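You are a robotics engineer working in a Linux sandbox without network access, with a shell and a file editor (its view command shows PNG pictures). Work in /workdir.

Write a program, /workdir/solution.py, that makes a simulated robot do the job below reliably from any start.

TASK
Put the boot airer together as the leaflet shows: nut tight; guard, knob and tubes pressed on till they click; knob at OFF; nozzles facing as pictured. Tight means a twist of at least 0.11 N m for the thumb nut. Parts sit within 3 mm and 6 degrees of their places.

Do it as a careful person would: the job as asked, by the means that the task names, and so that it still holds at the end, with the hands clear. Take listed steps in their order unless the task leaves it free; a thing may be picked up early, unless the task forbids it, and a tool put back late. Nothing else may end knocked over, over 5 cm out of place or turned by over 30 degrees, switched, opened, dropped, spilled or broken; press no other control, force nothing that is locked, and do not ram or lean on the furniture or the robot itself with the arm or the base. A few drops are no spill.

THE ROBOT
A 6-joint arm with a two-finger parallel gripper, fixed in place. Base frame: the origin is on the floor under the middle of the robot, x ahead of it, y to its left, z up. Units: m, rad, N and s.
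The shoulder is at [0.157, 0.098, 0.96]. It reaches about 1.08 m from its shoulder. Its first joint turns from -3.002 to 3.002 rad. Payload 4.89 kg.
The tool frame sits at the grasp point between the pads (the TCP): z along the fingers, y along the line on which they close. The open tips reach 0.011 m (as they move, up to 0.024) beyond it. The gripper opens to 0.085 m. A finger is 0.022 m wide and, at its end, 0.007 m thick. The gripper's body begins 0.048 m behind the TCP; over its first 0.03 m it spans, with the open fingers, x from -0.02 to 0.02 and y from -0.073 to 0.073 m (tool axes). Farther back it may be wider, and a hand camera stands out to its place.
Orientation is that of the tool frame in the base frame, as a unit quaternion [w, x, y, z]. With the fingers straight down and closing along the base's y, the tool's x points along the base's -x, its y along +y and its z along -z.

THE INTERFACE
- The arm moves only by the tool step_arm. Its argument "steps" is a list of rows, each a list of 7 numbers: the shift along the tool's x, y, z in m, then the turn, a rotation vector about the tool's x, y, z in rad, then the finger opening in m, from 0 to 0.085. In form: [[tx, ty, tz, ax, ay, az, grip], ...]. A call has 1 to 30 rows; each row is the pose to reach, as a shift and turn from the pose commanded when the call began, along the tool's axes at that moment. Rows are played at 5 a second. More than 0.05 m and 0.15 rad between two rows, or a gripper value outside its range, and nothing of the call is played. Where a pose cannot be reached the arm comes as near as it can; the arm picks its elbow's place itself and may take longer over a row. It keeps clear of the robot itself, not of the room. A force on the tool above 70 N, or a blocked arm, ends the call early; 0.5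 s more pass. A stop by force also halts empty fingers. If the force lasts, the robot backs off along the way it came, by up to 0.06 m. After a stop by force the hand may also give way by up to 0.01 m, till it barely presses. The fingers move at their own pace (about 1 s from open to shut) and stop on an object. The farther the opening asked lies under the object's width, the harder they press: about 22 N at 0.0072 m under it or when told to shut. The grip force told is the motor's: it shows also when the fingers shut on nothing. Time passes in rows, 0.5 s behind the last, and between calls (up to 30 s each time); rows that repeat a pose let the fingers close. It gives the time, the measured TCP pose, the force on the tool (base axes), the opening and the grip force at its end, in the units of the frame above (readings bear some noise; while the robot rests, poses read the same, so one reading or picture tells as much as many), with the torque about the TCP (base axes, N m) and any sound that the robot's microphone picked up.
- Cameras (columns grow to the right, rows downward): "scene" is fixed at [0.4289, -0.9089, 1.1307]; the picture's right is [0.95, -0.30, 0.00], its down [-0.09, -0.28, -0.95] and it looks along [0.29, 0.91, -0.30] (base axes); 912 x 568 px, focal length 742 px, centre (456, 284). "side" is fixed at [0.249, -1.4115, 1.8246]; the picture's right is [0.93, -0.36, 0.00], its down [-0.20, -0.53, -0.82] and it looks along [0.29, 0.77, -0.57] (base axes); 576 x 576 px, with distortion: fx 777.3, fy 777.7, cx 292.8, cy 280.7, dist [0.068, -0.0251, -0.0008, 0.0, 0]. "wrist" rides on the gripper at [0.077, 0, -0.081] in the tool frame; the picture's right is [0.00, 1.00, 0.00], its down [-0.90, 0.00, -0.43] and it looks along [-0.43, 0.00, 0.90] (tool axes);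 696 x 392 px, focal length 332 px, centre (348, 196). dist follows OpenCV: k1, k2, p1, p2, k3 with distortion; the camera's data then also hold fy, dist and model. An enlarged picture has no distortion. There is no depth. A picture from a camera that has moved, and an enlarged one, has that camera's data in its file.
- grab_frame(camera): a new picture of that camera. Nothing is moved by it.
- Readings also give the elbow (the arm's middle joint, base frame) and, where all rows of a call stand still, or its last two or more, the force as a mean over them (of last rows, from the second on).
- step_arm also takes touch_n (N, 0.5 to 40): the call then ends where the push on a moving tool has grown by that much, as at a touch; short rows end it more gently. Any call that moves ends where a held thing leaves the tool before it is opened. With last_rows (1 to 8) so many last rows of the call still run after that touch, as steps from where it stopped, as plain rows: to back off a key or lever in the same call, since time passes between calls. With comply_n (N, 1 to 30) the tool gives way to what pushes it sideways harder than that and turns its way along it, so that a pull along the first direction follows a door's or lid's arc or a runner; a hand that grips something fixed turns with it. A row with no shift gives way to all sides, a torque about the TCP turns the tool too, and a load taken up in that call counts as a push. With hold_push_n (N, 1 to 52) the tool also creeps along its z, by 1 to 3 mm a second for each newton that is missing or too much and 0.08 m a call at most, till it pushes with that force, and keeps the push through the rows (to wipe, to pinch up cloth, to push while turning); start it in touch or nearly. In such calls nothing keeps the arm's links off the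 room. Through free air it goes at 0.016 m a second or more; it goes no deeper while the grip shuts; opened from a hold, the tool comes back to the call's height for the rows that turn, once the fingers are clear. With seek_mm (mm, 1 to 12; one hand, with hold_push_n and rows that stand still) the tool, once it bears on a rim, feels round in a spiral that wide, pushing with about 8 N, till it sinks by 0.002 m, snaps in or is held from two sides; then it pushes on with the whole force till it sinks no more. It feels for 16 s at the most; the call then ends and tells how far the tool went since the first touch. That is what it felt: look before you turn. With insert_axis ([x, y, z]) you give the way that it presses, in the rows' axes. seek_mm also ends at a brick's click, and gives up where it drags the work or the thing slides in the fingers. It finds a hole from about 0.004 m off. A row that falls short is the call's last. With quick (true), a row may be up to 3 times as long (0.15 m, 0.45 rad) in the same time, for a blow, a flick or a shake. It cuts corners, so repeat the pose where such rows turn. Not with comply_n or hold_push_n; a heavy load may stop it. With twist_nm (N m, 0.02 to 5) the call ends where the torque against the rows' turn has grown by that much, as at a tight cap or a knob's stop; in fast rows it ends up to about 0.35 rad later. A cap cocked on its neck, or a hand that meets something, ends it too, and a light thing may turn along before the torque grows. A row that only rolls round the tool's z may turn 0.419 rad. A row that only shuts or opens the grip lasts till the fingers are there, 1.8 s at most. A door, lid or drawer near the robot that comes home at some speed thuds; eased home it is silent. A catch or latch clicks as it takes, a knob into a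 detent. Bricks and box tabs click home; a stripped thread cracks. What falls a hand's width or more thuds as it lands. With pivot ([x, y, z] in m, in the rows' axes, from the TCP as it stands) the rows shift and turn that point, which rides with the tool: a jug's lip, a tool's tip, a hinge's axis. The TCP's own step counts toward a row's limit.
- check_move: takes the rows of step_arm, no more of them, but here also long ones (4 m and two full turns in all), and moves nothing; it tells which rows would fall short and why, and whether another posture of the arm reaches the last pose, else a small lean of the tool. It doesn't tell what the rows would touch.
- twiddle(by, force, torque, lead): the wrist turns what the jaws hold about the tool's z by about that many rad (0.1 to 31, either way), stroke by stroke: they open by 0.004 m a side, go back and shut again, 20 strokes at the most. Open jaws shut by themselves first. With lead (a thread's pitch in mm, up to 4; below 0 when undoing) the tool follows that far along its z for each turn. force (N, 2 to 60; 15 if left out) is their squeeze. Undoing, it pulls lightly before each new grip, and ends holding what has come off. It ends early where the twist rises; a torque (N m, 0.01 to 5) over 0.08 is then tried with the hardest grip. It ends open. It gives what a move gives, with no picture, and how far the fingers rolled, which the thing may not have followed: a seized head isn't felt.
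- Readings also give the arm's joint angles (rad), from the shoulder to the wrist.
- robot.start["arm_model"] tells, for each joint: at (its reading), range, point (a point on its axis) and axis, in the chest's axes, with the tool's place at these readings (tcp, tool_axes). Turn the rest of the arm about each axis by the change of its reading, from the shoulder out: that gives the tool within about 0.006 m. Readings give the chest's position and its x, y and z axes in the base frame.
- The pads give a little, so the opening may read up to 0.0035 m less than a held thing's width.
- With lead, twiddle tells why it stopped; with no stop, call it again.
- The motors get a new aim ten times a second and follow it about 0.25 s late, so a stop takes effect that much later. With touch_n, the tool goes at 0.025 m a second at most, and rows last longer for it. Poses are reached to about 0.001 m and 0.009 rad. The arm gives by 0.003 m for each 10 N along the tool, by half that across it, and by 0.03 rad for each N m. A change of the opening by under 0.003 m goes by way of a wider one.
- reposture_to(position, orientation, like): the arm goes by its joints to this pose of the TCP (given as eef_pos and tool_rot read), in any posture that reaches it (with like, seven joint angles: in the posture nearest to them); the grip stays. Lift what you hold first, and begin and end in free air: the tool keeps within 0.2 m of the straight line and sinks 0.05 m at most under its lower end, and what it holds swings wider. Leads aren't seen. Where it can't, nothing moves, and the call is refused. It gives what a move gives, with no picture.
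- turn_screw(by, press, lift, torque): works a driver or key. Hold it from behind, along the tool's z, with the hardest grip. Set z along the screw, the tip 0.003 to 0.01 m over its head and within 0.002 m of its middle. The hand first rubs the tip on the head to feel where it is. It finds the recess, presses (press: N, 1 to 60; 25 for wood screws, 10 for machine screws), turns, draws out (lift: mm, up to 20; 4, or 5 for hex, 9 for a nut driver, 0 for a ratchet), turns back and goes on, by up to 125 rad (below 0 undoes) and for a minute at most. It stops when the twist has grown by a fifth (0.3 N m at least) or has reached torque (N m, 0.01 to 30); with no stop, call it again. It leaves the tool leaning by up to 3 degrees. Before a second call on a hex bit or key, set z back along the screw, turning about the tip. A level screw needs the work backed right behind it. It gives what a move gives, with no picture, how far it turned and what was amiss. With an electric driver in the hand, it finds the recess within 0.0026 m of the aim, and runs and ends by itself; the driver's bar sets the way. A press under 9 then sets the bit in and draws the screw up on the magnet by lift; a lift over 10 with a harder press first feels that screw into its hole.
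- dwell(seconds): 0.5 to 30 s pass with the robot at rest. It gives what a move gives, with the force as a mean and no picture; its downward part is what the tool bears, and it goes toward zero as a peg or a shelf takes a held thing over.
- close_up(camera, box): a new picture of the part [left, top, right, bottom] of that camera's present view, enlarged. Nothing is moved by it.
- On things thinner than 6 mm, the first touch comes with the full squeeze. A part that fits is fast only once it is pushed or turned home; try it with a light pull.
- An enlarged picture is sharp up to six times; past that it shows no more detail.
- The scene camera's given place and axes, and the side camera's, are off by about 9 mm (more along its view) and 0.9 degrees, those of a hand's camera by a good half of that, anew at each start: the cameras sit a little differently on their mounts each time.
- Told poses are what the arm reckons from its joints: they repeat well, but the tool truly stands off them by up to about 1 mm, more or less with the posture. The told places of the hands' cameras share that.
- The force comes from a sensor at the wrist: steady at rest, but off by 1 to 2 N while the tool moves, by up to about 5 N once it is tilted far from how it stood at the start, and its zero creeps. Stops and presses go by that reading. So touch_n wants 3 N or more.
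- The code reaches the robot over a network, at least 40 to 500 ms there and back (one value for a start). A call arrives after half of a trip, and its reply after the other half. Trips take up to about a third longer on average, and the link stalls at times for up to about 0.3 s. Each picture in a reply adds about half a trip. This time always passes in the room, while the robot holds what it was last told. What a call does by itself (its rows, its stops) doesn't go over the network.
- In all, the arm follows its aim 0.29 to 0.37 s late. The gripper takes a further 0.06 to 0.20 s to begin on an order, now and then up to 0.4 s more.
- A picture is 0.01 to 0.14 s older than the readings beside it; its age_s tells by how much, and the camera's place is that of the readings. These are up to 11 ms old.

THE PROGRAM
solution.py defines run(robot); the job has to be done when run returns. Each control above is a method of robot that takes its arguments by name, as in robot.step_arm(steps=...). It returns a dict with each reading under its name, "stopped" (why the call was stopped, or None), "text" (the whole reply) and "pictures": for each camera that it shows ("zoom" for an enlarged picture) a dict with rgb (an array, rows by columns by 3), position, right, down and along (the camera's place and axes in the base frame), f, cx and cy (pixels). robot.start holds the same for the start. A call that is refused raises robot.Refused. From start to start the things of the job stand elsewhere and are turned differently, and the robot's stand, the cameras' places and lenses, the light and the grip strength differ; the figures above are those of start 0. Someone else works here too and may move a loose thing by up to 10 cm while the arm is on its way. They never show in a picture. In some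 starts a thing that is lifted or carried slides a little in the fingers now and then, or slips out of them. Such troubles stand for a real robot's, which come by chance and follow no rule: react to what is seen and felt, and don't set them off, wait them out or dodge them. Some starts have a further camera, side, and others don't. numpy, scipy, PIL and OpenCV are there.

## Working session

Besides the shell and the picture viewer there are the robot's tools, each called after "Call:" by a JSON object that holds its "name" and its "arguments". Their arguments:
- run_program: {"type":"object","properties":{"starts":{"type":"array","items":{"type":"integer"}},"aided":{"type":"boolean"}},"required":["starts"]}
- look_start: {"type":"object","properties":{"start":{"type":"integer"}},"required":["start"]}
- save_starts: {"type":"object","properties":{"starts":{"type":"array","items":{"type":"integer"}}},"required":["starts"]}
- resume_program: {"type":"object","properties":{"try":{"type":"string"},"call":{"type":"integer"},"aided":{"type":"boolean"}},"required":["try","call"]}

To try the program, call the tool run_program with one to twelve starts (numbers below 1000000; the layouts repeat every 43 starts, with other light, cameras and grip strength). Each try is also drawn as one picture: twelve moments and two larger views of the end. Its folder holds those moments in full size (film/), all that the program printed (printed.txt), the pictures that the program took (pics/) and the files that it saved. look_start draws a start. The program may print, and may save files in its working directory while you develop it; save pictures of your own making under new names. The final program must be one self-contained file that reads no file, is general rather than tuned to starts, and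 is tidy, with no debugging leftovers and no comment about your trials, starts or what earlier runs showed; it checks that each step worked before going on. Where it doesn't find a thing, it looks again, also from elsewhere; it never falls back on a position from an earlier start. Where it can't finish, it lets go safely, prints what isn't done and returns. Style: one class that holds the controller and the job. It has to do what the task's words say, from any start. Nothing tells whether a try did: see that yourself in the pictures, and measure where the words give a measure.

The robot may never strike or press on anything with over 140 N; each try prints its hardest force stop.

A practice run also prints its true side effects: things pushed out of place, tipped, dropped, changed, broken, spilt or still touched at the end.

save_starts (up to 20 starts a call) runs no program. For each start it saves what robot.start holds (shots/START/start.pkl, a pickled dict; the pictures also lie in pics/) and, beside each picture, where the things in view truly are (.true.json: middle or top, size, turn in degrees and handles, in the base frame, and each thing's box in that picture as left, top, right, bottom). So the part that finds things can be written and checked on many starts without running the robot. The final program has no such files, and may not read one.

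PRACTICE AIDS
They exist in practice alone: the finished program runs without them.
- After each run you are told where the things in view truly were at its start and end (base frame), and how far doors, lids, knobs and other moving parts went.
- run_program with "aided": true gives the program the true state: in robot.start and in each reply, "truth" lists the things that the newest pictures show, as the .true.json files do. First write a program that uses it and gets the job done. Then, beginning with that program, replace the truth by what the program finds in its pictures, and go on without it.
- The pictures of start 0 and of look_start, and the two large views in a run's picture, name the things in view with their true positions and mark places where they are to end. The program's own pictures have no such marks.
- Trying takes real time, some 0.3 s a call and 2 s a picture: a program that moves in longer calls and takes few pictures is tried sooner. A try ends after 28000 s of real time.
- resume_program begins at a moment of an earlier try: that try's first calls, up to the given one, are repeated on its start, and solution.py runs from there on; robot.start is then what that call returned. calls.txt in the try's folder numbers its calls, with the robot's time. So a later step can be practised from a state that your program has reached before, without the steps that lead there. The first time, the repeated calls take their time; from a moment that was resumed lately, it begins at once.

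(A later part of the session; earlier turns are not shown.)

```bash
cd /workdir; cat dev/p3_move.py
```

```text
    # -------------------------------------------------------------------- motion

    def note(self, reply):
        """Takes in a reply's readings; tells whether the call was stopped."""
        w, *xyz = reply["tool_rot"]
        self.tool = (shift(reply["eef_pos"] + self.bias[:3]) @ turn(self.bias[3:])
                     @ turn(Rotation.from_quat([*xyz, w]).as_rotvec()))
        self.width, self.now = reply["gripper_width"], reply
        self.events += f"{reply.get('heard')} {reply['stopped']} "
        if reply["stopped"] or reply.get("heard"): self.log("   ", reply["stopped"], reply.get("heard"), reply["contact_force"])  #DEV
        return bool(reply["stopped"])

    def play(self, poses, **options):
        """Moves the tool through the poses; tells whether something stopped it."""
        for first in range(0, len(poses), 22):
            steps = [inv(self.tool) @ pose for pose in poses[first:first + 22]]
            rows = [np.r_[step[:3, 3], rotvec(step), self.opening].tolist() for step in steps]
            if self.note(self.robot.step_arm(steps=rows + rows[-1:], **options)):
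                return True
        return False

    def glide(self, target, step=0.045, **options):
        return self.play(line(self.tool, target, step), **options)

    def settle(self, target):
        """Moves to a pose, then makes up for what the arm fell short of it."""
        if not self.glide(target, touch_n=8):
            self.glide(target)

    def grip(self, opening):
        self.opening = float(np.clip(opening, 0, OPEN))
        self.note(self.robot.step_arm(steps=[[0, 0, 0, 0, 0, 0, self.opening]] * 2))

    @staticmethod
    def cargo(opening, load=None):
        """Balls that cover the hand and what it holds, in the tool frame."""
        balls = hand_skin(round(opening / MM))
        return np.vstack([balls, placed(load.hold, load.kind.skin)]) if load else balls

    @staticmethod
    def leeway(pose, balls, bodies, enough=0.03, spare=0.0):
        """The room that the arm and the tool's balls have at a pose; negative if there is none."""
        angles = posture(pose, spare)
        if angles is None:
            return -1.0
        links = stance(angles)[1]
        if np.min(norm(links[:19, None, :3] - apply(pose, BULGES[:, :3])) - BULGES[:, 3]) < 0.006 * spare:
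            return -1.0
        room = gap(placed(pose, balls), bodies, enough)
        return room if room < 0 else gap(links + [0, 0, 0, 0.012], bodies, room)

    def raised(self, pose, balls, level, room):
        """The pose lifted till all is above a level, and drawn in till it is in reach and has room."""
        lift = max(0, self.board[2, 3] + level - apply(pose, balls[:, :3])[:, 2].min())
        inward = unit((SHOULDER - pose[:3, 3]) * [1, 1, 0])
        options = [shift(Z * lift + inward * pull) @ pose for pull in np.arange(0, 0.25, 0.01)]
        walls = moved(self.board, WALL_AND_SHELF)
        return next((option for option in options if self.leeway(option, balls, walls, room) >= room), None)

    def is_clear(self, poses):
        balls, bodies = self.cargo(max(self.width, self.opening), self.load), self.obstacles()
        return all(self.leeway(pose, balls, bodies) > 0 for pose in poses)

    def route(self, target):
        """A way to the target, over everything on the bench unless it is close by; None if there is none."""
        if len(line(self.tool, target)) < 4 and self.is_clear(line(self.tool, target, 0.01)):
            return line(self.tool, target)
        balls = self.cargo(max(self.width, self.opening), self.load)
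        bodies = self.obstacles()
        tight = min(0, *(gap(placed(end, balls), bodies) for end in (self.tool, target))) - MM
        for detour, room, level in product(DETOURS, (0.015, 0.06), np.arange(0.145, 0.36, 0.03)):
            up, over = (self.raised(end, balls, level, room) for end in (self.tool, target))
            if up is None or over is None:
                continue
            stops = [posture(up), posture(over)]
            stops[1:1] = [angles + (TUCKED - angles) * detour for angles in stops if any(detour)]
            across = [pose for a, b in zip(stops, stops[1:]) for pose in sweep(a, b)]
            legs = line(self.tool, up, 0.015) + line(over, target, 0.015)
            if (all(self.leeway(pose, balls, bodies) > 0.012 for pose in across[:-1])
                    and all(self.leeway(pose, balls, bodies) > tight for pose in legs)):
                return line(self.tool, up) + across + line(over, target)
        return None

    def travel(self, target):
        way = self.route(target)
        if way is None:
            raise Setback("there is no clear way for the arm")
        if self.play(way) or norm(self.tool[:3, 3] - target[:3, 3]) > 0.015:
            raise Setback(f"a move ended early ({self.now['stopped']})")
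        self.haven = target

    def back_out(self):
        """Leaves a pose from which no way can be planned, for one over the end of the last planned way."""
        if self.route(shift(HOME) @ DOWN) is None:
            for pose in (self.tool, self.haven):
                self.glide(shift(Z * 0.04) @ pose, touch_n=8)

    def reconcile(self, view):
        """Brings the arm's readings and the camera's told place into line; the arm's height is kept."""
        *aside, above = view.tool[:3, 3] - self.tool[:3, 3]
        self.bias += 0.15 * np.r_[aside, 0, rotvec(view.tool @ inv(self.tool))]
        self.camera = self.camera @ shift(0.2 * Z * above * view.told[2, 2])

    def look(self, points=None):
        """A picture from the hand camera, enlarged about the given points."""
        box = np.array([(0, 0), self.lens.rgb.shape[1::-1]])
        if points is not None:
            self.lens.pose = self.tool @ self.camera @ self.mount
            pixels = self.project(self.lens, points)
            wanted = np.clip([pixels.min(0) - 14, pixels.max(0) + 14], *box)
            if np.ptp(wanted, axis=0).min() > 24:
                box = wanted
        reply = self.robot.close_up(camera="wrist", box=box.astype(int).ravel().tolist())
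        view = self.as_view(reply["pictures"]["zoom"], self.width)
        self.reconcile(view)
        self.shots += 1; view.number = self.shots  #DEV
        return view

    def gaze(self, eye, target, yaw=0.0):
        """Brings the camera as near to eye as it can, facing the target; tells whether it could."""
        balls, bodies = self.cargo(OPEN), self.obstacles()
        for share in np.arange(0, 1, 0.04):
            place = eye + share * (HOME - eye) * [1, 1, 0]
            pose = (shift(place) @ turn(swing(-Z, target - place)) @ turn(Z * (yaw - 90) * DEG)
                    @ DOWN @ inv(CAMERA))
            if self.leeway(pose, balls, bodies, spare=1) > 0.025 and self.route(pose):
                self.travel(pose)
                return True
        return False

    # ------------------------------------------------------------------ planning

    @staticmethod
    @lru_cache(maxsize=None)
    def grasp_pose(style, spin, lean):
        """The tool's pose in the part's frame."""
        reach = style.depth * abs(np.cos(lean * DEG)) + 11 * abs(np.sin(lean * DEG))
        height = (max(style.height, style.floor + reach) if abs(lean) <= 90
                  else min(style.height, style.roof - reach))
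        return (turn(Z * spin * DEG) @ shift(np.array([*style.aside, height]) * MM) @ turn(Y * lean * DEG)
                @ DOWN @ shift(Z * (style.depth * MM - tip(style.width))))

    def seat_pose(self, spot, yaw, height):
        return self.base @ shift(*np.array(spot) * MM, height) @ turn(Z * yaw * DEG)

    def frames(self, part):
        """The part's own frame, spun level if it is round, and also end for end if that is the same."""
        kind, frames = part.kind, [part.pose]
        if kind.reversible:
            frames.append(flipped(kind, part.pose))
        for frame in frames:
            toward = frame[2, :2] if abs(frame[2, 2]) < 0.997 else self.board[:3, 0] @ frame[:3, :2]
            if frame[2, 2] > -0.4 or not kind.reversible:
                yield frame if kind.period else frame @ turn(Z * np.arctan2(toward[1], toward[0]))

    def crowding(self, poses, balls, floors, others):
        """The cost of having little room at these poses; infinite if there is none."""
        room = 0.006
        for pose in poses:
            if self.leeway(pose, balls, floors, MM, spare=1) < -0.3 * MM:
                return np.inf
            room = self.leeway(pose, balls, others, room)
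            if room < 0:
                return np.inf
        return 4 * (1 - room / 0.006) ** 2

    def choose_grasp(self, part, placing, limit=np.inf):
        """The cheapest way to take a part, or None; placing gives a grasp's further cost and its goal."""
        own = [] if part.kind is SEAL else moved(part.pose, part.kind.bodies)
        floors, others = self.floors() + own, self.clutter(part)
        middle = apply(part.pose, part.kind.middle)
        around = [body for body in others if norm(body.bounds.mean(0)[:2] - middle[:2]) > 5 * MM]
        options = []
        for frame, style in product(self.frames(part), PINCHES[part.kind]):
            for spin, lean in product(style.spins, style.leans):
                tool = frame @ self.grasp_pose(style, spin, lean)
                if tool[2, 2] < -0.55 and abs(tool[2, 1]) < 0.6 and posture(tool) is not None:
                    cost = (style.cost + style.leans[lean] + angle(tool[:3, 2], -Z) ** 2 * 4
                            + 4 * abs(tool[2, 1]) + 0.3 * angle(tool[:3, 1], Y)
                            + self.doubt * self.chance.random())
                    options += [(cost + 2 * n, frame, style, spin, lean, style.width + slack * MM)
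                                for n, slack in enumerate(style.slacks)]
        best = None
        for cost, frame, style, spin, lean, opening in sorted(options, key=lambda entry: entry[0]):
            if cost >= limit:
                break
            grasp = self.grasp_pose(style, spin, lean)
            extra, goal = placing(frame, style, spin, lean, opening)
            cost += extra
            if cost < limit:
                cost += self.crowding([frame @ grasp @ shift(-Z * back) for back in (0, 0.02, HOVER)],
                                      self.cargo(opening), floors, others)
            if cost < limit and own:
                overlap = -self.leeway(frame @ grasp, self.cargo(style.width), own)
                cost += 25 * ramp(overlap, 2.5 * MM, 5.5 * MM)
            if cost < limit:
                cost += self.crowding([shift(Z * up) @ frame @ grasp for up in (0.03, 0.06)],
                                      self.cargo(style.width, Record(kind=part.kind, hold=inv(grasp))),
                                      floors[:1], around) / 2
            if cost < limit:
                limit = cost
                best = Record(cost=cost, part=part, frame=frame, grasp=grasp, opening=opening, style=style,
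                              goal=goal)
                best.info = (PINCHES[part.kind].index(style), float(spin), lean, round(opening / MM))  #DEV
        return best

    def plan_fitting(self, part, step, spots, limit=np.inf):
        """A plan to bring a part to one of the spots; its goal is (spot, yaw)."""
        floors, others = self.floors(), self.clutter(part)

        @lru_cache(maxsize=None)
        def trouble(style, spin, lean, opening, spot):
            down, above = (self.seat_pose(spot, 0, height) @ self.grasp_pose(style, spin, lean)
                           for height in (step.release, step.hover + 0.01))
            if self.leeway(down, self.cargo(style.width), others, 0) < -2 * MM:
                return np.inf
            poses = [down, above, down @ shift(-Z * HOVER)]
            return (self.crowding(poses, self.cargo(opening), floors, others)
                    + 0.8 * angle(down[:3, 1], Y) + 2 * max(0, -down[2, 0]))

        def placing(frame, style, spin, lean, opening):
            if style.soft or (part.kind is SEAL and angle(frame[:3, 2], Z) > 5 * DEG):
                return np.inf, None
            return min((trouble(style, (spin + yaw) % 360, lean, opening, spot), (spot, yaw))
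                       for spot in spots for yaw in step.yaws or range(0, 360, 15))

        return self.choose_grasp(part, placing, limit)

    def plan_moving(self, part, place):
        """A plan to set a part down at a place; its goal is the part's pose there, rolled to suit the hand."""
        floors, others = self.floors(), self.clutter(part)

        def placing(frame, style, spin, lean, opening):
            if part.kind is SEAL and not style.soft:
                return np.inf, None
            goal, grasp = place @ inv(part.pose) @ frame, self.grasp_pose(style, spin, lean)
            if part.kind not in NOZZLES and abs(goal[2, 2]) < 0.9:
                goal = goal @ turn(swing(grasp[:3, 2] * [1, 1, 0], goal[2, :3] * [-1, -1, 0]))
            down = shift(Z * MM) @ goal @ grasp
            poses = [shift(Z * HOVER * n) @ down for n in range(4)] + [down @ shift(-Z * HOVER)]
            return self.crowding(poses, self.cargo(opening), floors, others), goal

        return self.choose_grasp(part, placing)

    def plan_dragging(self, part):
        """Where shut fingers can press on a part, and the way to draw it into free room; None if nowhere."""
        own, balls = moved(part.pose, part.kind.bodies), placed(part.pose, part.kind.skin)
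        middle = apply(part.pose, part.kind.inside.mean(0))
        top = middle + Z * (1 - crossing(own, middle + Z, middle[None]).min())
        floors, others = self.floors(), self.clutter(part)
        fences = [body for body in floors + others if body.bounds[1, 2] > balls[:, 2].min() + 3 * MM]

        def merit(way):
            x, y, _ = apply(inv(self.board), top + way)
            return (sum(gap(balls + np.r_[way * t, 0], fences, 0.05) for t in (0.3, 0.6, 1))
                    - max(0, abs(x + 0.08) - 0.14, abs(y) - 0.42) + 0.005 * self.doubt * self.chance.random())

        way = max(circle(50, 0, 24), key=merit)
        for lean, yaw in product((0, 20, -20, 40, -40), sorted(range(-165, 181, 15), key=abs)):
            press = shift(top) @ turn(Z * yaw * DEG) @ turn(Y * lean * DEG) @ DOWN @ shift(-Z * tip(0))
            poses = [shift(way * t + Z * up) @ press for t in (0, 0.5, 1) for up in (0, HOVER)]
            if self.crowding(poses, self.cargo(0), floors, others) < 2:
                return press, way
        return None

    @staticmethod
    def attitudes(part):
        """How a part may be set down, the best first: poses, each with the gap left under it (mm).

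        A flat part falls upright from a slant; any other that is upside down goes on its side first.
        """
        kind, axis = part.kind, part.pose[:3, 2]
        upright = turn(swing(axis, Z)) @ part.pose
        if axis[2] > 0.57:
            return [(upright, 0)]
        if axis[2] > -0.4:
            return [(upright, 0), (turn(X * 40 * DEG), 0)] if kind.flat else [(part.pose, 0)]
        slants = [(turn(X * tilt * DEG), drop) for tilt, drop in ((60, 33), (70, 12), (70, 33))]
        return slants * (kind.flat and kind is not NUT) + [(rest, 0) for rest in kind.rests if abs(rest[1, 2]) > 0.9]

    def free_places(self, part):
        """Poses for a part on clear patches of the board; if it lies, then rather with its top toward the arm."""
        bodies = self.clutter(part) + moved(self.base, HEATER) + moved(self.board, SEAL_STANDS)
        for pose, drop in self.attitudes(part):
            places = []
            for spin, patch in product((0, 50, -50, 100, -100, 150, -150), PATCHES):
                patch = apply(self.board, np.array([*patch, drop]) * MM)
                heading = swing(pose[:3, 2] * [1, 1, 0], (SHOULDER - patch) * [1, 1, 0]) * (pose[2, 2] < 0.9)
                place = shift(patch) @ turn(heading + Z * spin * DEG) @ shift(-apply(pose, part.kind.middle)) @ pose
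                place[2, 3] += patch[2] - apply(place, part.kind.points)[:, 2].min()
                places.append((gap(placed(place, part.kind.skin), bodies), place))
            yield from (place for room, place in sorted(places, key=lambda entry: -entry[0]) if room > 0.018)
```

```bash
cd /workdir; head -c 29000 dev/p4_job.py
```

```text
    # ------------------------------------------------------------- knowing the bench

    def __init__(self, robot):
        self.robot, self.events, self.bias = robot, "", np.zeros(6)
        self.mishaps = (Setback, robot.Refused, ValueError, cv2.error)
        self.shots = 0  #DEV
        self.note(robot.start)
        self.opening, self.load, self.haven = OPEN, None, self.tool
        self.camera, self.mount = CAMERA, np.eye(4)
        self.cast, self.white = np.ones(3, np.float32), 210.0
        self.lens = self.as_view(robot.start["pictures"]["wrist"], self.width)
        self.base = self.board = self.reversed = None
        self.parts, self.mistaken, self.leaflet = [], [], []
        self.doubt, self.chance = 0, np.random.default_rng(0)

    def log(self, *words):  #DEV
        with open("log.txt", "a") as f:  #DEV
            print(f"{self.now['clock']:.0f} #{self.shots}", *words, file=f)  #DEV
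  #DEV
    def tell(self, pose, frame):  #DEV
        d = inv(frame) @ pose  #DEV
        return "[" + " ".join(f"{v:.1f}" for v in d[:3, 3] / MM) + " | " + " ".join(f"{v:.1f}" for v in rotvec(d) / DEG) + "]"  #DEV
  #DEV
    def keep(self, tag, kind, before, pose, quality, views):  #DEV
        import pickle  #DEV
        with open("fits.pkl", "ab") as f:  #DEV
            pickle.dump(dict(tag=tag, kind=kind.name, before=before, pose=pose, quality=quality, views=[v.number for v in views], width=self.width, tool=self.tool, base=self.base, board=self.board, mount=self.mount, cast=self.cast, white=self.white, bias=self.bias, leaflet=[b.points for b in self.leaflet], parts=[(p.kind.name, p.pose, p.seat) for p in self.parts]), f)  #DEV
  #DEV
    def floors(self):
        """The solids that parts rest on, which the fingers may come close to."""
        return moved(self.board, BOARD[:1] + SEAL_STANDS + BENCH_TOP) + moved(self.base, HEATER)

    def clutter(self, but=None):
        """All other solids, save the part in the hand and the one given."""
        return (moved(self.board, BOARD[5:] + WALL_AND_SHELF) + self.leaflet
                + [body for part in self.parts if part is not but and part is not self.load
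                   for body in moved(part.pose, part.kind.bodies)])

    def obstacles(self, but=None):
        return self.floors() + self.clutter(but)

    def find_base(self):
        for y, pitch in [(0.1, 12), (0.3, 12), (-0.15, 12), (0.1, -5), (0.1, 25)]:
            self.glide(shift(HOME[0], y, HOME[2]) @ turn(Y * -pitch * DEG) @ DOWN)
            view = self.look()
            self.base = self.board = self.spot_base(view)
            if self.base is not None:
                return view
        raise Setback("the heater base was not found")

    def tour(self, stops):
        """Pictures from the camera stops; after a setback the stops are shifted a little."""
        self.opening = OPEN
        offset = min(self.doubt, 3) * self.chance.uniform(-0.02, 0.02, 3) * [1, 1, 0]
        return [self.look() for eye, target, yaw in stops
                if self.gaze(apply(self.board, eye + offset), apply(self.board, target), yaw)]

    def get_bearings(self):
        """Finds the base, calibrates the hand camera on it and finds the parts."""
        views = [self.find_base()]
        self.leaflet = moved(self.board, LEAFLET_ZONE)
        for self.doubt in range(3):
            views += self.tour(CALIBRATION)
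            if self.solve_mount(views):
                break
        else:
            raise Setback("the hand camera could not be calibrated")
        self.board, self.doubt = self.base, 0
        overview = self.tour(SURVEY)
        self.solve_mount(views + overview)
        self.board = self.base
        self.learn_cast(views + overview)
        leaflet = self.find_leaflet(overview[:5])
        if leaflet is not None:
            self.leaflet = moved(leaflet, LEAFLET_STAND)
        self.find_parts(views + overview)
        self.log("base", self.tell(self.base, np.eye(4)), "mount", self.tell(self.mount, np.eye(4)), leaflet is not None)  #DEV

    # -------------------------------------------------------------- handling parts

    def close_look(self, kind, pose, margin=0.008):
        middle = apply(pose, kind.middle)
        points = apply(pose, kind.points)
        return self.look(points + unit(points - middle) * margin)

    def refit(self, part, start, views, nudges, spread, axes=np.eye(4)):
        """Fits a part near a pose, trying nudged starts as long as the fit is poor."""
        kind, middle = part.kind, apply(start, part.kind.middle)
        hiders = self.in_the_way(self.obstacles(part), views, middle, kind.size + 0.01)
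        best = start, 0.0
        for nudge in [(0 * Z, 0 * Z), *nudges]:
            pose, quality = self.fit(kind, nudged(kind, start, *nudge), views, hiders, 5, spread, axes)
            if kind is KNOB:
                pose = self.aim_knob(pose, views)
            pose, quality = self.fit(kind, pose, views, hiders, 2.5, spread, axes)
            if part is not self.load:
                quality *= self.right_way_up(kind, pose, views, hiders)
            if quality > best[1] + 0.03:
                best = pose, quality
            if best[1] > 0.75:
                break
        return best

    def inspect(self, part, views):
        """Measures a loose part in close views; tells whether it is about where it was thought to be."""
        nudges = [(0 * Z, s * 25 * axis) for axis in (X, Y) for s in (-1, 1)]
        nudges += [(s * 7 * axis, 0 * Z) for axis in (X, Y) for s in (-1, 1)]
        pose, quality = self.refit(part, part.pose, views, nudges, (8, 8, 3, 10, 10, 20))
        self.log("  inspect", round(quality, 2), self.tell(pose, part.pose), self.tell(pose, self.board)); self.keep("inspect", part.kind, part.pose, pose, quality, views)  #DEV
        if quality < 0.45 or self.refit(part, pose, views[-1:], [], (1,) * 6)[1] < 0.3:
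            self.mistaken, self.reversed = self.mistaken + [part], None
            raise Setback(f"the {part.kind.name} is not where it was")
        before, part.pose = part.pose, self.settled(part.kind, pose)
        return norm(apply(part.pose, part.kind.points) - apply(before, part.kind.points)).max() < 3 * MM

    def pick(self, plan, planner):
        """Looks closely at a part, plans anew if need be, and grips it; tells whether there was a way."""
        part, views = plan.part, []
        for _ in range(5):
            self.log("plan", part.kind.name, round(plan.cost, 1), plan.info, plan.goal if len(plan.goal) == 2 else "aside")  #DEV
            part.pose, self.opening = plan.frame, plan.opening
            near = part.pose @ plan.grasp @ shift(-Z * HOVER)
            lookouts = [] if views else [near @ shift(0, side, -0.085) for side in (0.07, -0.07, 0)]
            stop = next((far for far in lookouts
                         if self.is_clear(line(near, far, 0.02)) and self.route(far)), near)
            self.travel(stop)
            views.append(self.close_look(part.kind, part.pose))
            if self.inspect(part, views):
                plan.frame = part.pose
                if stop is near:
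                    self.take(plan)
                    return True
            elif (plan := planner()) is None:
                return False
        raise Setback(f"the {part.kind.name} does not keep its place")

    def take(self, plan):
        part, style = plan.part, plan.style
        grasp = part.pose @ plan.grasp
        close = grasp @ shift(-Z * 0.03)
        self.glide(close)
        if self.glide(grasp, 0.005, touch_n=5) and norm(self.tool[:3, 3] - grasp[:3, 3]) > 2.5 * MM:
            self.glide(close)
            raise Setback(f"the fingers met something at the {part.kind.name}")
        if style is BY_THE_WALL and self.doubt > 1 and self.glide(grasp @ shift(Z * 5 * MM), MM, touch_n=3):
            self.glide(self.tool @ shift(-Z * 1.3 * MM))
        self.grip(style.width - style.squeeze)
        self.log("  grip", self.tell(self.tool, grasp), self.width, self.now["grip_force"], self.now["contact_force"])  #DEV
        if not style.soft and abs(self.width - style.width) > 4.5 * MM:
            self.grip(plan.opening)
            self.glide(close)
            raise Setback(f"the {part.kind.name} was missed")
        self.load, part.hold, part.plan, self.events = part, inv(plan.grasp), plan, ""

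    def holding(self):
        if self.load and self.load.plan.style.soft:
            return "left the tool" not in self.events
        return bool(self.load) and self.width > self.opening + 1.5 * MM

    def lift(self):
        """Lifts the gripped part with a light pull; tells whether it came up."""
        above = shift(Z * 0.03) @ self.tool
        for pull in (6, 25 if self.load.kind is SEAL else 6):
            stopped = self.glide(above, 0.002 if self.load.plan.style.soft else 0.005, touch_n=pull)
            if not self.holding():
                raise Setback(f"the {self.load.kind.name} slipped from the fingers")
            if not stopped:
                return True
        return False

    def check_hold(self):
        """Measures how the part sits in the fingers; gives how far it has slid."""
        part = self.load
        if not self.holding():
            raise Setback(f"the {part.kind.name} slipped from the fingers")
        start = self.tool @ part.hold
        view = self.close_look(part.kind, start, 0.012)
        across, along = self.tool[:3, 1], start[:3, 2]
        axes = np.eye(4)
        axes[:3, :3] = np.c_[unit(np.cross(across, along)), across, along]
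        nudges = [(way * size, 0 * Z) for way in (along, axes[:3, 0]) for size in (-7, 7)]
        nudges += [(0 * Z, across * s * 14) for s in (-1, 1)] + [(-14 * Z, 0 * Z)]
        pose, quality = self.refit(part, start, [view], nudges, (5, 1.5, 5, 2, 6, 10), axes)
        self.log("  hold", round(quality, 2), self.tell(pose @ inv(part.hold), self.tool), self.width); self.keep("hold", part.kind, start, pose, quality, [view])  #DEV
        slid = norm(apply(pose, part.kind.points) - apply(start, part.kind.points)).max()
        if quality < (0.35 if slid < 2 * MM else 0.5):
            raise Setback(f"the {part.kind.name} has twisted in the fingers")
        part.hold = inv(self.tool) @ pose
        return slid

    def let_go(self):
        part, self.load = self.load, None
        part.pose = self.tool @ part.hold
        self.grip(part.plan.opening)
        self.glide(self.tool @ shift(-Z * HOVER), 0.02)

    def set_down(self, place):
        """Stands the held part at a pose on the bench."""
        down = place @ inv(self.load.hold)
        self.travel(shift(Z * 0.03) @ down)
        if not self.load.plan.style.soft:
            with suppress(Setback):
                self.check_hold()
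        if self.leeway(place @ inv(self.load.hold), self.cargo(self.width), self.obstacles()) > -5 * MM:
            down = place @ inv(self.load.hold)
        self.glide(shift(-Z * 3 * MM) @ down, 0.003, touch_n=4)
        self.let_go()

    def move_aside(self, part, suits):
        """Moves a part to a clear patch that suits; tells whether there was one."""
        for place in self.free_places(part):
            plan = self.plan_moving(part, place)
            if plan and suits(place):
                carry = place @ inv(part.pose)
                if self.pick(plan, lambda: self.plan_moving(part, carry @ part.pose)):
                    if not self.lift():
                        self.reversed = None
                        raise Setback(f"the {part.kind.name} is stuck")
                    self.set_down(part.plan.goal)
                    part.shifted = not on_edge(part)
                return True
        return False

    def drag_clear(self, part):
        """Draws a part that cannot be gripped into free room, with the shut fingers pressed on its top."""
        plan = self.plan_dragging(part)
        if plan is None:
            return
        press, way = plan
        self.log("drag", part.kind.name, self.tell(press, self.board), way.round(3))  #DEV
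        self.grip(0)
        self.travel(shift(Z * HOVER) @ press)
        if self.glide(shift(-Z * 4 * MM) @ press, 0.003, touch_n=4):
            self.glide(shift(way) @ self.tool, 0.003, hold_push_n=5, touch_n=12)
            self.log("  dragged", self.tell(self.tool, self.board), self.now["contact_force"])  #DEV
        self.glide(shift(Z * HOVER) @ self.tool, 0.01)

    def make_reachable(self, part, step, spots):
        """Lays an awkward part where it can be taken well, or else moves a neighbour away."""
        def suits(place):
            before, part.pose = part.pose, self.settled(part.kind, place, 75 * part.kind.flat, 40)
            plan = self.plan_fitting(part, step, spots, AWKWARD - 1) or on_edge(part)
            part.pose = before
            return bool(plan)

        if self.move_aside(part, suits):
            return True
        middle = apply(part.pose, part.kind.middle)
        neighbours = sorted((other for other in self.parts if other is not part and not other.seat),
                            key=lambda other: norm(other.pose[:3, 3] - middle) - other.kind.height)
        return any(self.move_aside(other, lambda place: norm(place[:3, 3] - middle) > 0.13)
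                   for other in neighbours[:2] if norm(other.pose[:3, 3] - middle) < 0.13)

    def shut_in(self, part):
        """Tells whether the parts that are fitted before this one will keep the arm from it."""
        outward = (part.pose[:3, 3] - SHOULDER) * [1, 1, 0]
        if norm(outward) < FAR:
            return False
        parts, farther = self.parts, Record(kind=part.kind, pose=shift(outward * 0.008) @ part.pose)
        self.parts = [Record(kind=step.kind, pose=self.seat_pose(spot, (step.yaws or [0])[0], step.seat))
                      for step in STEPS[:STEPS.index(STEP_OF[part.kind]) + 1] for spot in step.spots]
        plan = self.choose_grasp(farther, lambda *grasp: (0, None), AWKWARD)
        self.parts = parts
        return plan is None

    def look_ahead(self, current):
        """Brings a far part of a later step nearer while there is still room; tells whether it moved any."""
        return any(self.make_reachable(part, step, step.spots)
                   for step in STEPS[STEPS.index(current) + 1:] for part in self.parts
                   if part.kind is step.kind and not part.shifted and self.shut_in(part))

    # ---------------------------------------------------------------- fitting parts

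    def height(self):
        """How high the held part's underside is over the board."""
        return (inv(self.base) @ self.tool @ self.load.hold)[2, 3]

    def lower(self, height, force, pace=0.003):
        """Lowers the held part straight down to a height or till it pushes with the force."""
        self.glide(shift(self.base[:3, 2] * (height - self.height())) @ self.tool, pace, touch_n=force)
        self.log("  lower", force, bool(self.now["stopped"]), self.tell(self.tool @ self.load.hold, self.base), self.width)  #DEV

    def feel_about(self):
        """Rubs the held part round on its mate's rim till it sinks."""
        self.note(self.robot.step_arm(steps=[[0, 0, 0, 0, 0, 0, self.opening]], hold_push_n=4, seek_mm=3,
                                      insert_axis=(-self.tool[2, :3]).tolist()))
        self.log("  seek", self.tell(self.tool @ self.load.hold, self.base))  #DEV

    def reverse(self, part):
        """Takes note that a part has proved to be the other way up than it looked."""
        part.pose, part.hold = flipped(part.kind, part.pose), flipped(part.kind, part.hold)
        self.reversed = part
        raise Setback(f"the {part.kind.name} is the wrong way up")

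    def insert(self, step, spot, yaw):
        """Brings the held part over its mate and feels it in, down to where it is let go."""
        def over(offset, height):
            return shift(offset) @ self.seat_pose(spot, yaw, height) @ inv(self.load.hold)

        def is_in():
            return "snap" in self.events or self.height() < step.release + (0.02 if slides else 3 * MM)

        self.travel(over(0 * Z, step.hover))
        slides = step.kind is COLLAR
        depth = step.release - (0 if slides else 4 * MM)
        for misses, offset in enumerate(SPIRAL):
            if self.check_hold() > 3 * MM:
                self.travel(over(offset, step.hover))
                self.check_hold()
            if min(self.leeway(over(offset, height), self.cargo(self.width), self.obstacles(), spare=0.2)
                   for height in (step.release, step.hover)) < -3 * MM:
                break
            self.settle(over(offset, step.mouth + 4 * MM))
            self.lower(depth, 5)
            if step.clicks and not is_in() and self.height() < step.mouth - 2.5 * MM:
                self.lower(depth, 12)
                if step.kind is GUARD and misses and self.holding() and self.height() > 0.079:
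                    self.reverse(self.load)
            if misses > 2 and step.kind is not SEAL and not is_in() and self.height() > step.mouth - 6 * MM:
                self.feel_about()
            if is_in():
                return
            if self.height() < step.mouth - 6 * MM and (not slides or misses > 6):
                self.lower(depth, 12)
                return
            self.glide(over(offset, step.hover))
        raise Setback(f"the {step.kind.name} would not go on")

    def press_home(self):
        """Presses the held part on till it clicks; without a click, a light pull has to show it fast."""
        for force in (10, 18, 26, 35):
            if "snap" in self.events:
                return
            self.lower(self.height() - 0.004 - force * 0.0003, force, 0.002)
        if "snap" not in self.events and self.lift():
            raise Setback(f"the {self.load.kind.name} did not click")

    def start_nut(self):
        """Starts the held nut on its thread and lets go; one that is upside down then slides down."""
        nut, start = self.load, self.seat_pose(MOTOR, 0, 0.085)
        stroke = [shift(-Z * PITCH * spin / 2 / np.pi) @ about(start[:3, 3], -Z * spin) @ self.tool
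                  for spin in np.arange(1, 20) * 0.135]
        self.play(list(takewhile(lambda pose: posture(pose) is not None, stroke)))
        self.let_go()
        view = self.close_look(NUT, start, 0.016)
        pose, quality = self.refit(nut, start, [view], [(-7 * Z, 0 * Z)], (0.7, 0.7, 8, 4, 4, 20))
        self.log("  thread", round(quality, 2), self.tell(pose, start)); self.keep("thread", NUT, start, pose, quality, [view])  #DEV
        if quality > 0.45 and (start - pose)[2, 3] > 5 * MM:
            nut.pose = pose
            self.reverse(nut)

    def tighten(self, nut):
        """Runs the nut down its thread till the twist reaches the torque."""
        height = np.clip((inv(self.base) @ nut.pose)[2, 3], 0.078, 0.086)
        grasp = self.seat_pose(MOTOR, 0, height) @ self.grasp_pose(PINCHES[NUT][0], 0, 0)
        self.opening = 0.036
        self.travel(grasp @ shift(-Z * HOVER))
        self.glide(grasp, 0.02)
        for _ in range(6):
            self.note(self.robot.twiddle(by=31, force=15, torque=TIGHT, lead=PITCH / MM))
            self.log("  twiddled", self.tell(self.tool, self.base), self.now["stopped"], self.now.get("fingers rolled"))  #DEV
            if stopped := self.now["stopped"]:
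                break
        self.glide(self.tool @ shift(-Z * HOVER))
        if "torque asked" not in str(stopped):
            raise Setback("the thumb nut did not come tight")

    def clings(self, seal):
        """Tells whether a seal that was let go still hangs on the finger that was inside it."""
        start = self.tool @ shift(-Y * 3.5 * MM) @ seal.hold
        view = self.close_look(SEAL, start, 0.012)
        nudges = [(0 * Z, s * 18 * self.tool[:3, n]) for n in (0, 1) for s in (-1, 1)]
        pose, quality = self.refit(seal, start, [view], nudges, (3, 4, 3, 12, 12, 10))
        self.log("  clings", round(quality, 2), self.tell(pose, start)); self.keep("clings", SEAL, start, pose, quality, [view])  #DEV
        return quality > 0.45 and norm(pose[:3, 3] - start[:3, 3]) < 0.012

    def shed(self, seal, spot):
        """Wipes a clinging seal off against a bare spigot, so that it comes to lie on the deck."""
        def cost(pose):
            x, y, _ = np.abs(apply(inv(self.base) @ pose, -Y * 0.022)) / MM
            return (self.crowding([pose, pose @ shift(-Y * 0.012)], self.cargo(self.opening, seal),
                                  self.floors(), self.clutter(seal))
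                    + max(0, x - 70, y - 140) + angle(pose[:3, 1], Y))

        start = min((self.seat_pose(spot, yaw, (DECK + 2) * MM) @ shift(Y * 0.042)
                     @ self.grasp_pose(BY_THE_WALL, 0, 0) for yaw in range(15, 360, 30)), key=cost)
        for stroke in (0.011, 0.013, 0.012):
            self.travel(start @ shift(-Z * HOVER))
            self.glide(start, 0.005, touch_n=5)
            self.glide(self.tool @ shift(-Y * stroke), 0.002, touch_n=12)
            self.glide(self.tool @ shift(-Z * HOVER), 0.02)
            if not self.clings(seal):
                break

    def unhook(self, seal, spot):
        """Frees a seal that rides on its spigot's rim: one finger levels it, the other centres it."""
        high = (inv(self.base) @ seal.pose)[:2, 2] * -np.sign(seal.pose[2, 2])
        frame = self.seat_pose(spot, np.arctan2(-high[0], high[1]) / DEG, 0)
        crest = max(apply(inv(frame) @ seal.pose, SEAL.points), key=lambda point: point[2])[1] / MM
        first = min(crest - 1.5, 11)

        def pose(out, height, flip):
            return (frame @ shift(0, out * MM, height * MM) @ turn(X * 14 * DEG)
                    @ shift(0, -self.opening / 2, tip(self.opening)) @ turn(Z * flip) @ DOWN)

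        self.opening = 0.042
        balls, others = self.cargo(self.opening), self.clutter(seal)
        flips = [flip for flip in (0, np.pi) if self.leeway(pose(first, 85, flip), balls, others) > 0]
        if flips:
            flip = min(flips, key=lambda flip: angle(pose(0, 0, flip)[:3, 1], Y))
            self.travel(pose(first, 104, flip))
            for opening, out, height in ((42, first + 2, 84.7), (36, 15.8, 84.7), (36, 15.8, 81)):
                self.opening = opening * MM
                self.glide(pose(out, height, flip), 0.002, touch_n=4)
                self.log("  unhook", self.tell(self.tool, pose(out, height, flip))); self.close_look(SEAL, seal.pose, .02)  #DEV
            self.glide(pose(out, 104, flip))

    def push_down(self, seal, spot):
        """Presses a hanging seal level with its spigot's top, then strokes it down to the deck."""
        def pose(spin, height):
            return self.seat_pose(spot, spin, height + tip(0.024)) @ DOWN

        def cost(spin):
            return (self.crowding([pose(spin, 0.064), pose(spin, 0.1)], self.cargo(0.03), self.floors(),
                                  self.clutter(seal))
                    + 30 * abs(pose(spin, 0)[:3, 0] @ seal.pose[:3, 2]) + abs(spin) / 90)

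        if apply(inv(self.base) @ seal.pose, SEAL.points)[:, 2].max() > 0.082:
            self.unhook(seal, spot)
        spin = min(range(-150, 151, 15), key=cost)
        self.opening = 0.019
        self.travel(pose(spin, 0.1))
        for opening, depth in ((0.019, 0.076), (0.0275, 0.061)):
            self.grip(opening)
            self.glide(pose(spin, depth), 0.003, touch_n=6)
            self.log("  pushed", self.tell(self.tool, pose(spin, 0)))  #DEV
            on_the_rim = self.tool[2, 3] > pose(spin, 0.082)[2, 3]
            self.glide(pose(spin, 0.092))
            if on_the_rim:
                break
        self.glide(pose(spin, 0.12))

    def is_seated(self, part, step, spot):
        """Looks at a part on a spot, in doubt also from the sides; tells whether it sits right."""
        kind, views, enough = part.kind, [], 0.35 if step.clicks or part.kind is NUT else 0.55
        yaw = rotvec(inv(self.base) @ part.pose)[2] / DEG
        yaw = min(step.yaws or [yaw], key=lambda right: abs(wrap(right - yaw, 360)))
        seat = self.seat_pose(spot, yaw, step.seat)
        middle = apply(seat, kind.middle)
        nudges = [((part.pose - seat)[:3, 3] / MM, rotvec(part.pose @ inv(seat)) / DEG)]
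        nudges += [(Z * up, 0 * Z) for up in (6, 12, 18, 24)] + HANGING * (kind is SEAL)
        for side in (0, 1, -1):
            if side:
                self.opening = OPEN
                self.gaze(middle + (-0.09, 0.06 * side, 0.21), middle)
            views.append(self.close_look(kind, seat, 0.016))
            pose, quality = self.refit(part, seat, views, nudges, (1 + 4 * abs(side),) * 2 + (8, 4, 4, 20))
            self.log("  seated", round(quality, 2), self.tell(pose, seat)); self.keep("seated", kind, seat, pose, quality, views)  #DEV
            error = inv(seat) @ pose
            if (quality > enough and norm(error[:2, 3]) < 2.5 * MM and -4 * MM < error[2, 3] < 2.2 * MM
                    and angle(error[:3, 2], Z) < 4.5 * DEG
                    and (not step.yaws or abs(rotvec(error)[2]) < 3.5 * DEG)):
                part.pose = seat
                return True
        if quality < enough or error[2, 3] < -7 * MM:
            raise Setback(f"the {kind.name} is not on its seat")
        part.pose = pose
        return False

    def spot_under(self, part):
        """The free spot that a part is on, if any."""
        where = apply(inv(self.base) @ part.pose, part.kind.middle)[:2] / MM
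        return next((spot for spot in self.free_spots(STEP_OF[part.kind]) if norm(where - spot) < 7), None)

    def confirm(self, part, step):
        """Counts a part on a spot as fitted if it sits right; a seal is helped down if need be."""
        for remedies_left in (3, 2, 1, 0):
            spot = self.spot_under(part)
            if spot and self.is_seated(part, step, spot):
                part.seat = spot
                return True
            if not (remedies_left and part.kind is SEAL and self.spot_under(part)):
                return False
            self.push_down(part, spot)

    def fit_next(self, step):
        """Fits one more part of a step, the most awkward first, or makes it easier to take."""
        spots = self.free_spots(step)
        parts = [part for part in self.parts if part.kind is step.kind and not part.seat]
        if not parts:
            raise Setback(f"a {step.kind.name} was not found")
        astray = [part for part in parts if (inv(self.base) @ part.pose)[2, 3] > 0.045]
        if astray and not step.clicks and step.kind is not NUT and self.confirm(astray[0], step):
            return
        parts = astray or parts
        plans = [plan for plan in (self.plan_fitting(part, step, spots, AWKWARD) for part in parts) if plan]
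        plan = max(plans, key=lambda plan: plan.cost) if plans else self.plan_fitting(parts[0], step, spots)
        if not plans and not (plan and parts[0].shifted) and self.make_reachable(parts[0], step, spots):
            return
        if plan is None:
            self.drag_clear(parts[0])
            raise Setback(f"the {step.kind.name} could not be gripped where it lay")
        part = plan.part
        if not self.pick(plan, lambda: self.plan_fitting(part, step, spots)):
            return
        spot, yaw = part.plan.goal
        if self.lift():
            self.insert(step, spot, yaw)
            if step.clicks:
                self.press_home()
            if part.kind is NUT:
                self.start_nut()
        elif not self.spot_under(part):
            raise Setback(f"the {step.kind.name} is stuck")
        elif part.kind is KNOB:
            self.glide(self.seat_pose(spot, yaw, self.height()) @ inv(part.hold), twist_nm=0.1)
        if self.load:
            self.let_go()
        if part.kind is NUT:
            self.tighten(part)
        if part.kind is SEAL and self.clings(part):
            self.shed(part, spot)
            raise Setback("the seal ring clung to a finger")
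        self.confirm(part, step)

    def recover(self):
        """Frees the hand after a setback: what it holds goes back to where it came from."""
        if self.load:
            self.grip(self.opening)
        if not self.holding():
            self.load = None
        elif self.height() > 0.09 or self.lift():
            self.back_out()
            self.set_down(self.load.pose)
        else:
            self.let_go()
        self.back_out()

    def free_spots(self, step):
        taken = [part.seat for part in self.parts if part.kind is step.kind]
        return [spot for spot in step.spots if spot not in taken]

    def do_step(self, step):
        self.doubt, fresh = 0, True
        for _ in range(3 * len(step.spots) + 12):
            try:
                if not fresh:
                    self.recover()
                    self.find_parts(self.tour(SURVEY))
                if self.doubt > 1 or not self.look_ahead(step):
                    self.fit_next(step)
          
```

```bash
cd /workdir; tail -n 60 dev/p4_job.py; echo ------; cat dev/hook_drop.py; echo -----; cat /tmp/t.py; echo ----; cat dev/t_base.py; echo ---; cat dev/t_rest.py
```

```text
            self.back_out()
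            self.set_down(self.load.pose)
        else:
            self.let_go()
        self.back_out()

    def free_spots(self, step):
        taken = [part.seat for part in self.parts if part.kind is step.kind]
        return [spot for spot in step.spots if spot not in taken]

    def do_step(self, step):
        self.doubt, fresh = 0, True
        for _ in range(3 * len(step.spots) + 12):
            try:
                if not fresh:
                    self.recover()
                    self.find_parts(self.tour(SURVEY))
                if self.doubt > 1 or not self.look_ahead(step):
                    self.fit_next(step)
                fresh = True
            except self.mishaps as setback:
                print(f"Trying again: {setback}.")
                self.log("SETBACK", setback)  #DEV
                if not isinstance(setback, Setback): import traceback; self.log(traceback.format_exc())  #DEV
                self.doubt, fresh = self.doubt + 1, False
                if self.now["clock"] > getattr(self, "limit", 1700) or self.doubt > 5: break  #DEV
            if not self.free_spots(step):
                return
        raise Setback(f"the {step.kind.name} could not be fitted")

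    def withdraw(self):
        """Leaves the hand empty and clear of everything."""
        for _ in range(3):
            try:
                self.recover()
                self.travel(shift(HOME) @ DOWN)
                return
            except self.mishaps as setback:
                print(f"While withdrawing: {setback}.")
        if self.load:
            self.lower(BENCH * MM, 4, 0.005)
            self.let_go()

    def work(self):
        try:
            self.get_bearings()
            import os  #DEV
            if os.path.exists("/workdir/dev/hook.py"): exec(open("/workdir/dev/hook.py").read(), globals()); hook(self)  #DEV
            for step in STEPS:
                self.do_step(step)
        except self.mishaps as setback:
            print(f"Stopped: {setback}.")
        if self.base is not None:
            self.withdraw()
        missing = [f"{len(spots)} {step.kind.name}" for step in STEPS if (spots := self.free_spots(step))]
        print("Not fitted: " + ", ".join(missing) + "." if missing else "The boot airer is assembled.")


def run(robot):
    Assembler(robot).work()
------
def hook(self):
    rng = np.random.default_rng(int(abs(self.base[0, 3]) * 1e6))
    kinds = [FAN, NUT, GUARD, KNOB, FILTER, SEAL, SHORT, LONG, COLLAR, MITTEN, BOOT]
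    todo = [kinds[i] for i in rng.choice(len(kinds), 5, replace=False)]
    self.log("HOOK drops", [k.name for k in todo])
    travel, self.limit = self.travel, 2700

    def dropping(target):
        if not self.load or self.load.kind not in todo:
            return travel(target)
        way = self.route(target)
        if way is None or len(way) < 8:
            return travel(target)
        todo.remove(self.load.kind)
        n = int(rng.integers(3, min(len(way) - 2, 13)))
        steps = [inv(self.tool) @ pose for pose in way[:n + 3]]
        rows = [np.r_[s[:3, 3], rotvec(s), self.opening if i < n else min(self.width + 0.006, OPEN)].tolist() for i, s in enumerate(steps)]
        self.note(self.robot.step_arm(steps=rows))
        self.log("HOOK drop", self.load.kind.name, n, len(way), self.tell(way[n + 1] @ self.load.hold, self.base))
        self.grip(self.opening)
        raise Setback("dropped on purpose")
    self.travel = dropping
-----
__name__='x'
exec(open('/workdir/dev/t_base.py').read())
a,ends,views,parts=scene('035_start101'); a.doubt=1; a.chance=np.random.default_rng(0); a.parts=parts(12)
p=[p for p in a.parts if p.kind is NUT][0]; p.pose=flipped(NUT,p.pose)
L=list(a.free_places(p)); print(len(L), a.attitudes(p))
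g=a.choose_grasp(p,lambda *x:(0,None)); print(g and g.info)
st=PINCHES[NUT][0]; fr=next(a.frames(p))
for lean in (130,140,150,-130,-150):
    T=fr@a.grasp_pose(st,0,lean); print(lean,T[2,2].round(2),[round(a.leeway(T,a.cargo(.0305),B)/MM,1) for B in (a.floors(),moved(p.pose,NUT.bodies),a.clutter(p))])
    goal=L[0]@inv(p.pose)@fr; grasp=a.grasp_pose(st,0,lean); goal=goal@turn(swing(grasp[:3,2]*[1,1,0],goal[2,:3]*[-1,-1,0])); D=shift(Z*MM)@goal@grasp
    print('   ',D[2,2].round(2),[round(a.leeway(D,a.cargo(.0305),B)/MM,1) for B in (a.floors(),a.clutter(p))])
for pl in L[:3]: print(a.plan_moving(p,pl))
----
exec(open('/workdir/dev/off.py').read())
import re
def fits(run):
    F=[]
    with open(f'/workdir/runs/{run}/fits.pkl','rb') as f:
        while True:
            try: F.append(pickle.load(f))
            except EOFError: return F
def scene(run):
    fs=sorted(glob.glob(f'/workdir/runs/{run}/pics/*zoom.png'),key=lambda f:int(f.split('/')[-1].split('_')[0]))
    F=fits(run); r=F[0]; a=blank()
    for k in 'base board mount cast white'.split(): setattr(a,k,r[k])
    a.leaflet=[solid(p) for p in r['leaflet']]
    ends=sorted({int(m) for m in re.findall(r'#(\d+) found',open(f'/workdir/runs/{run}/log.txt').read())})
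    def views(e): return [a.as_view(load(f),.085) for f in fs[e-10:e]]
    def parts(e):
        r=([x for x in F if x['views'][-1]>e] or F[-1:])[0]
        return [Record(kind=KINDS[n],pose=p,seat=s) for n,p,s in r['parts']]
    return a,ends,views,parts
if __name__=='__main__':
  for run in sys.argv[1:]:
    a,ends,views,parts=scene(run)
    for e in ends[:5]:
        a.parts=parts(e); V=views(e); t=time.time()
        p,q=a.fit(CASING,a.base,V,a.clutter(),6,(5,5,.1,.1,.1,3))
        print(run,e,round(q,2),a.tell(p,a.base),round(rotvec(inv(a.base)@p)[2]/DEG,2),f'{time.time()-t:.1f}s')
  save('/tmp/m.png',np.vstack([np.hstack([draw(a,V[i],CASING,p,a.clutter()) for i in r]) for r in ((2,3),(7,8))]))
---
"""random rests: t_rest.py 'kind name' n rest..."""
__name__='x'
exec(open('/workdir/dev/t_job.py').read())
W=pickle.load(open('/workdir/dev/worlds.pkl','rb')); os.chdir('/tmp'); rng=np.random.default_rng(1)
kind=KINDS[sys.argv[1]]; st=STEP_OF[kind]
for r in map(int,sys.argv[3:]):
  res=[]
  for i in range(int(sys.argv[2])):
    w=W[rng.choice(list(W))]; a=Assembler(F(0)); out=[]
    def log(*x):
        if x[0] in('SETBACK','plan'):
            t=' '.join(map(str,x[2:] or x[1:]))
            if t not in out: out.append(t)
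    a.clings=lambda p:False; a.log=log; a.keep=lambda *x:None; a.refit=lambda part,start,*x:(start,1.0)
    sd=a.set_down
    def set_down(place):
        p=a.load; sd(place); ax=place[:3,2]; t=angle(ax,Z)
        if p.kind.flat and t>.01:
            place=about(apply(place,p.kind.middle),swing(ax,Z)*(1 if t<(1.07 if p.kind is KNOB else 1.25) else (t-np.pi/2)/t))@place; place[2,3]+=a.base[2,3]-apply(place,p.kind.points)[:,2].min()
        p.pose=place
    a.set_down=set_down
    tv=a.travel
    def travel(T):
        if a.route(T) is None:
            balls=a.cargo(max(a.width,a.opening),a.load); B=a.obstacles()
            print('   noroute load',bool(a.load),posture(a.tool),posture(T))
            for level in (.145,.235,.325):
                up,ov=(a.raised(e,balls,level,.015) for e in (a.tool,T))
                print('     ',level,[None if e is None else posture(e).round(2) for e in (up,ov)])
                if up is not None and ov is not None: print('      ',[round(min(a.leeway(p,balls,B) for p in L),3) for L in (line(a.tool,up,.015),sweep(posture(up),posture(ov)),line(ov,T,.015))])
        tv(T)
    a.travel=travel
    a.base=a.board=w['base']; a.leaflet=[solid(p) for p in w['leaflet']]
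    a.parts=[Record(kind=s.kind,pose=a.seat_pose(sp,(s.yaws or [0])[0],s.seat),seat=sp,shifted=False) for s in STEPS[:STEPS.index(st)] for sp in s.spots]
    a.parts+=[Record(kind=KINDS[n],pose=p,seat=None,shifted=False) for n,p in w['parts'] if STEPS.index(STEP_OF[KINDS[n]])>STEPS.index(st)]
    while True:
        x,y=rng.uniform(-.26,.25),rng.uniform(-.53,.5); z=0 if x<.11 and abs(y)<.45 else -.01
        P=a.base@shift(x,y,z+.0002)@turn(Z*rng.uniform(0,7))@kind.rests[r]
        if gap(np.c_[apply(P,kind.skin[:,:3]),kind.skin[:,3]],a.obstacles())>0: break
    p=Record(kind=kind,pose=P,seat=None,shifted=False); a.parts.append(p); a.glide(shift(HOME)@DOWN); t=time.time()
    for n in range(4):
        try: a.fit_next(st)
        except Setback as e: log('SETBACK',e); break
        if p.seat: break
    res.append(f'{n+1 if p.seat else "X"}/{time.time()-t:.0f}s')
    if not p.seat or os.environ.get('V'): print('  ',r,f"r{norm((P[:3,3]-SHOULDER)[:2]):.2f}",desc(a,kind,P),out,flush=True)
  print(kind.name,r,*res,flush=True)
```

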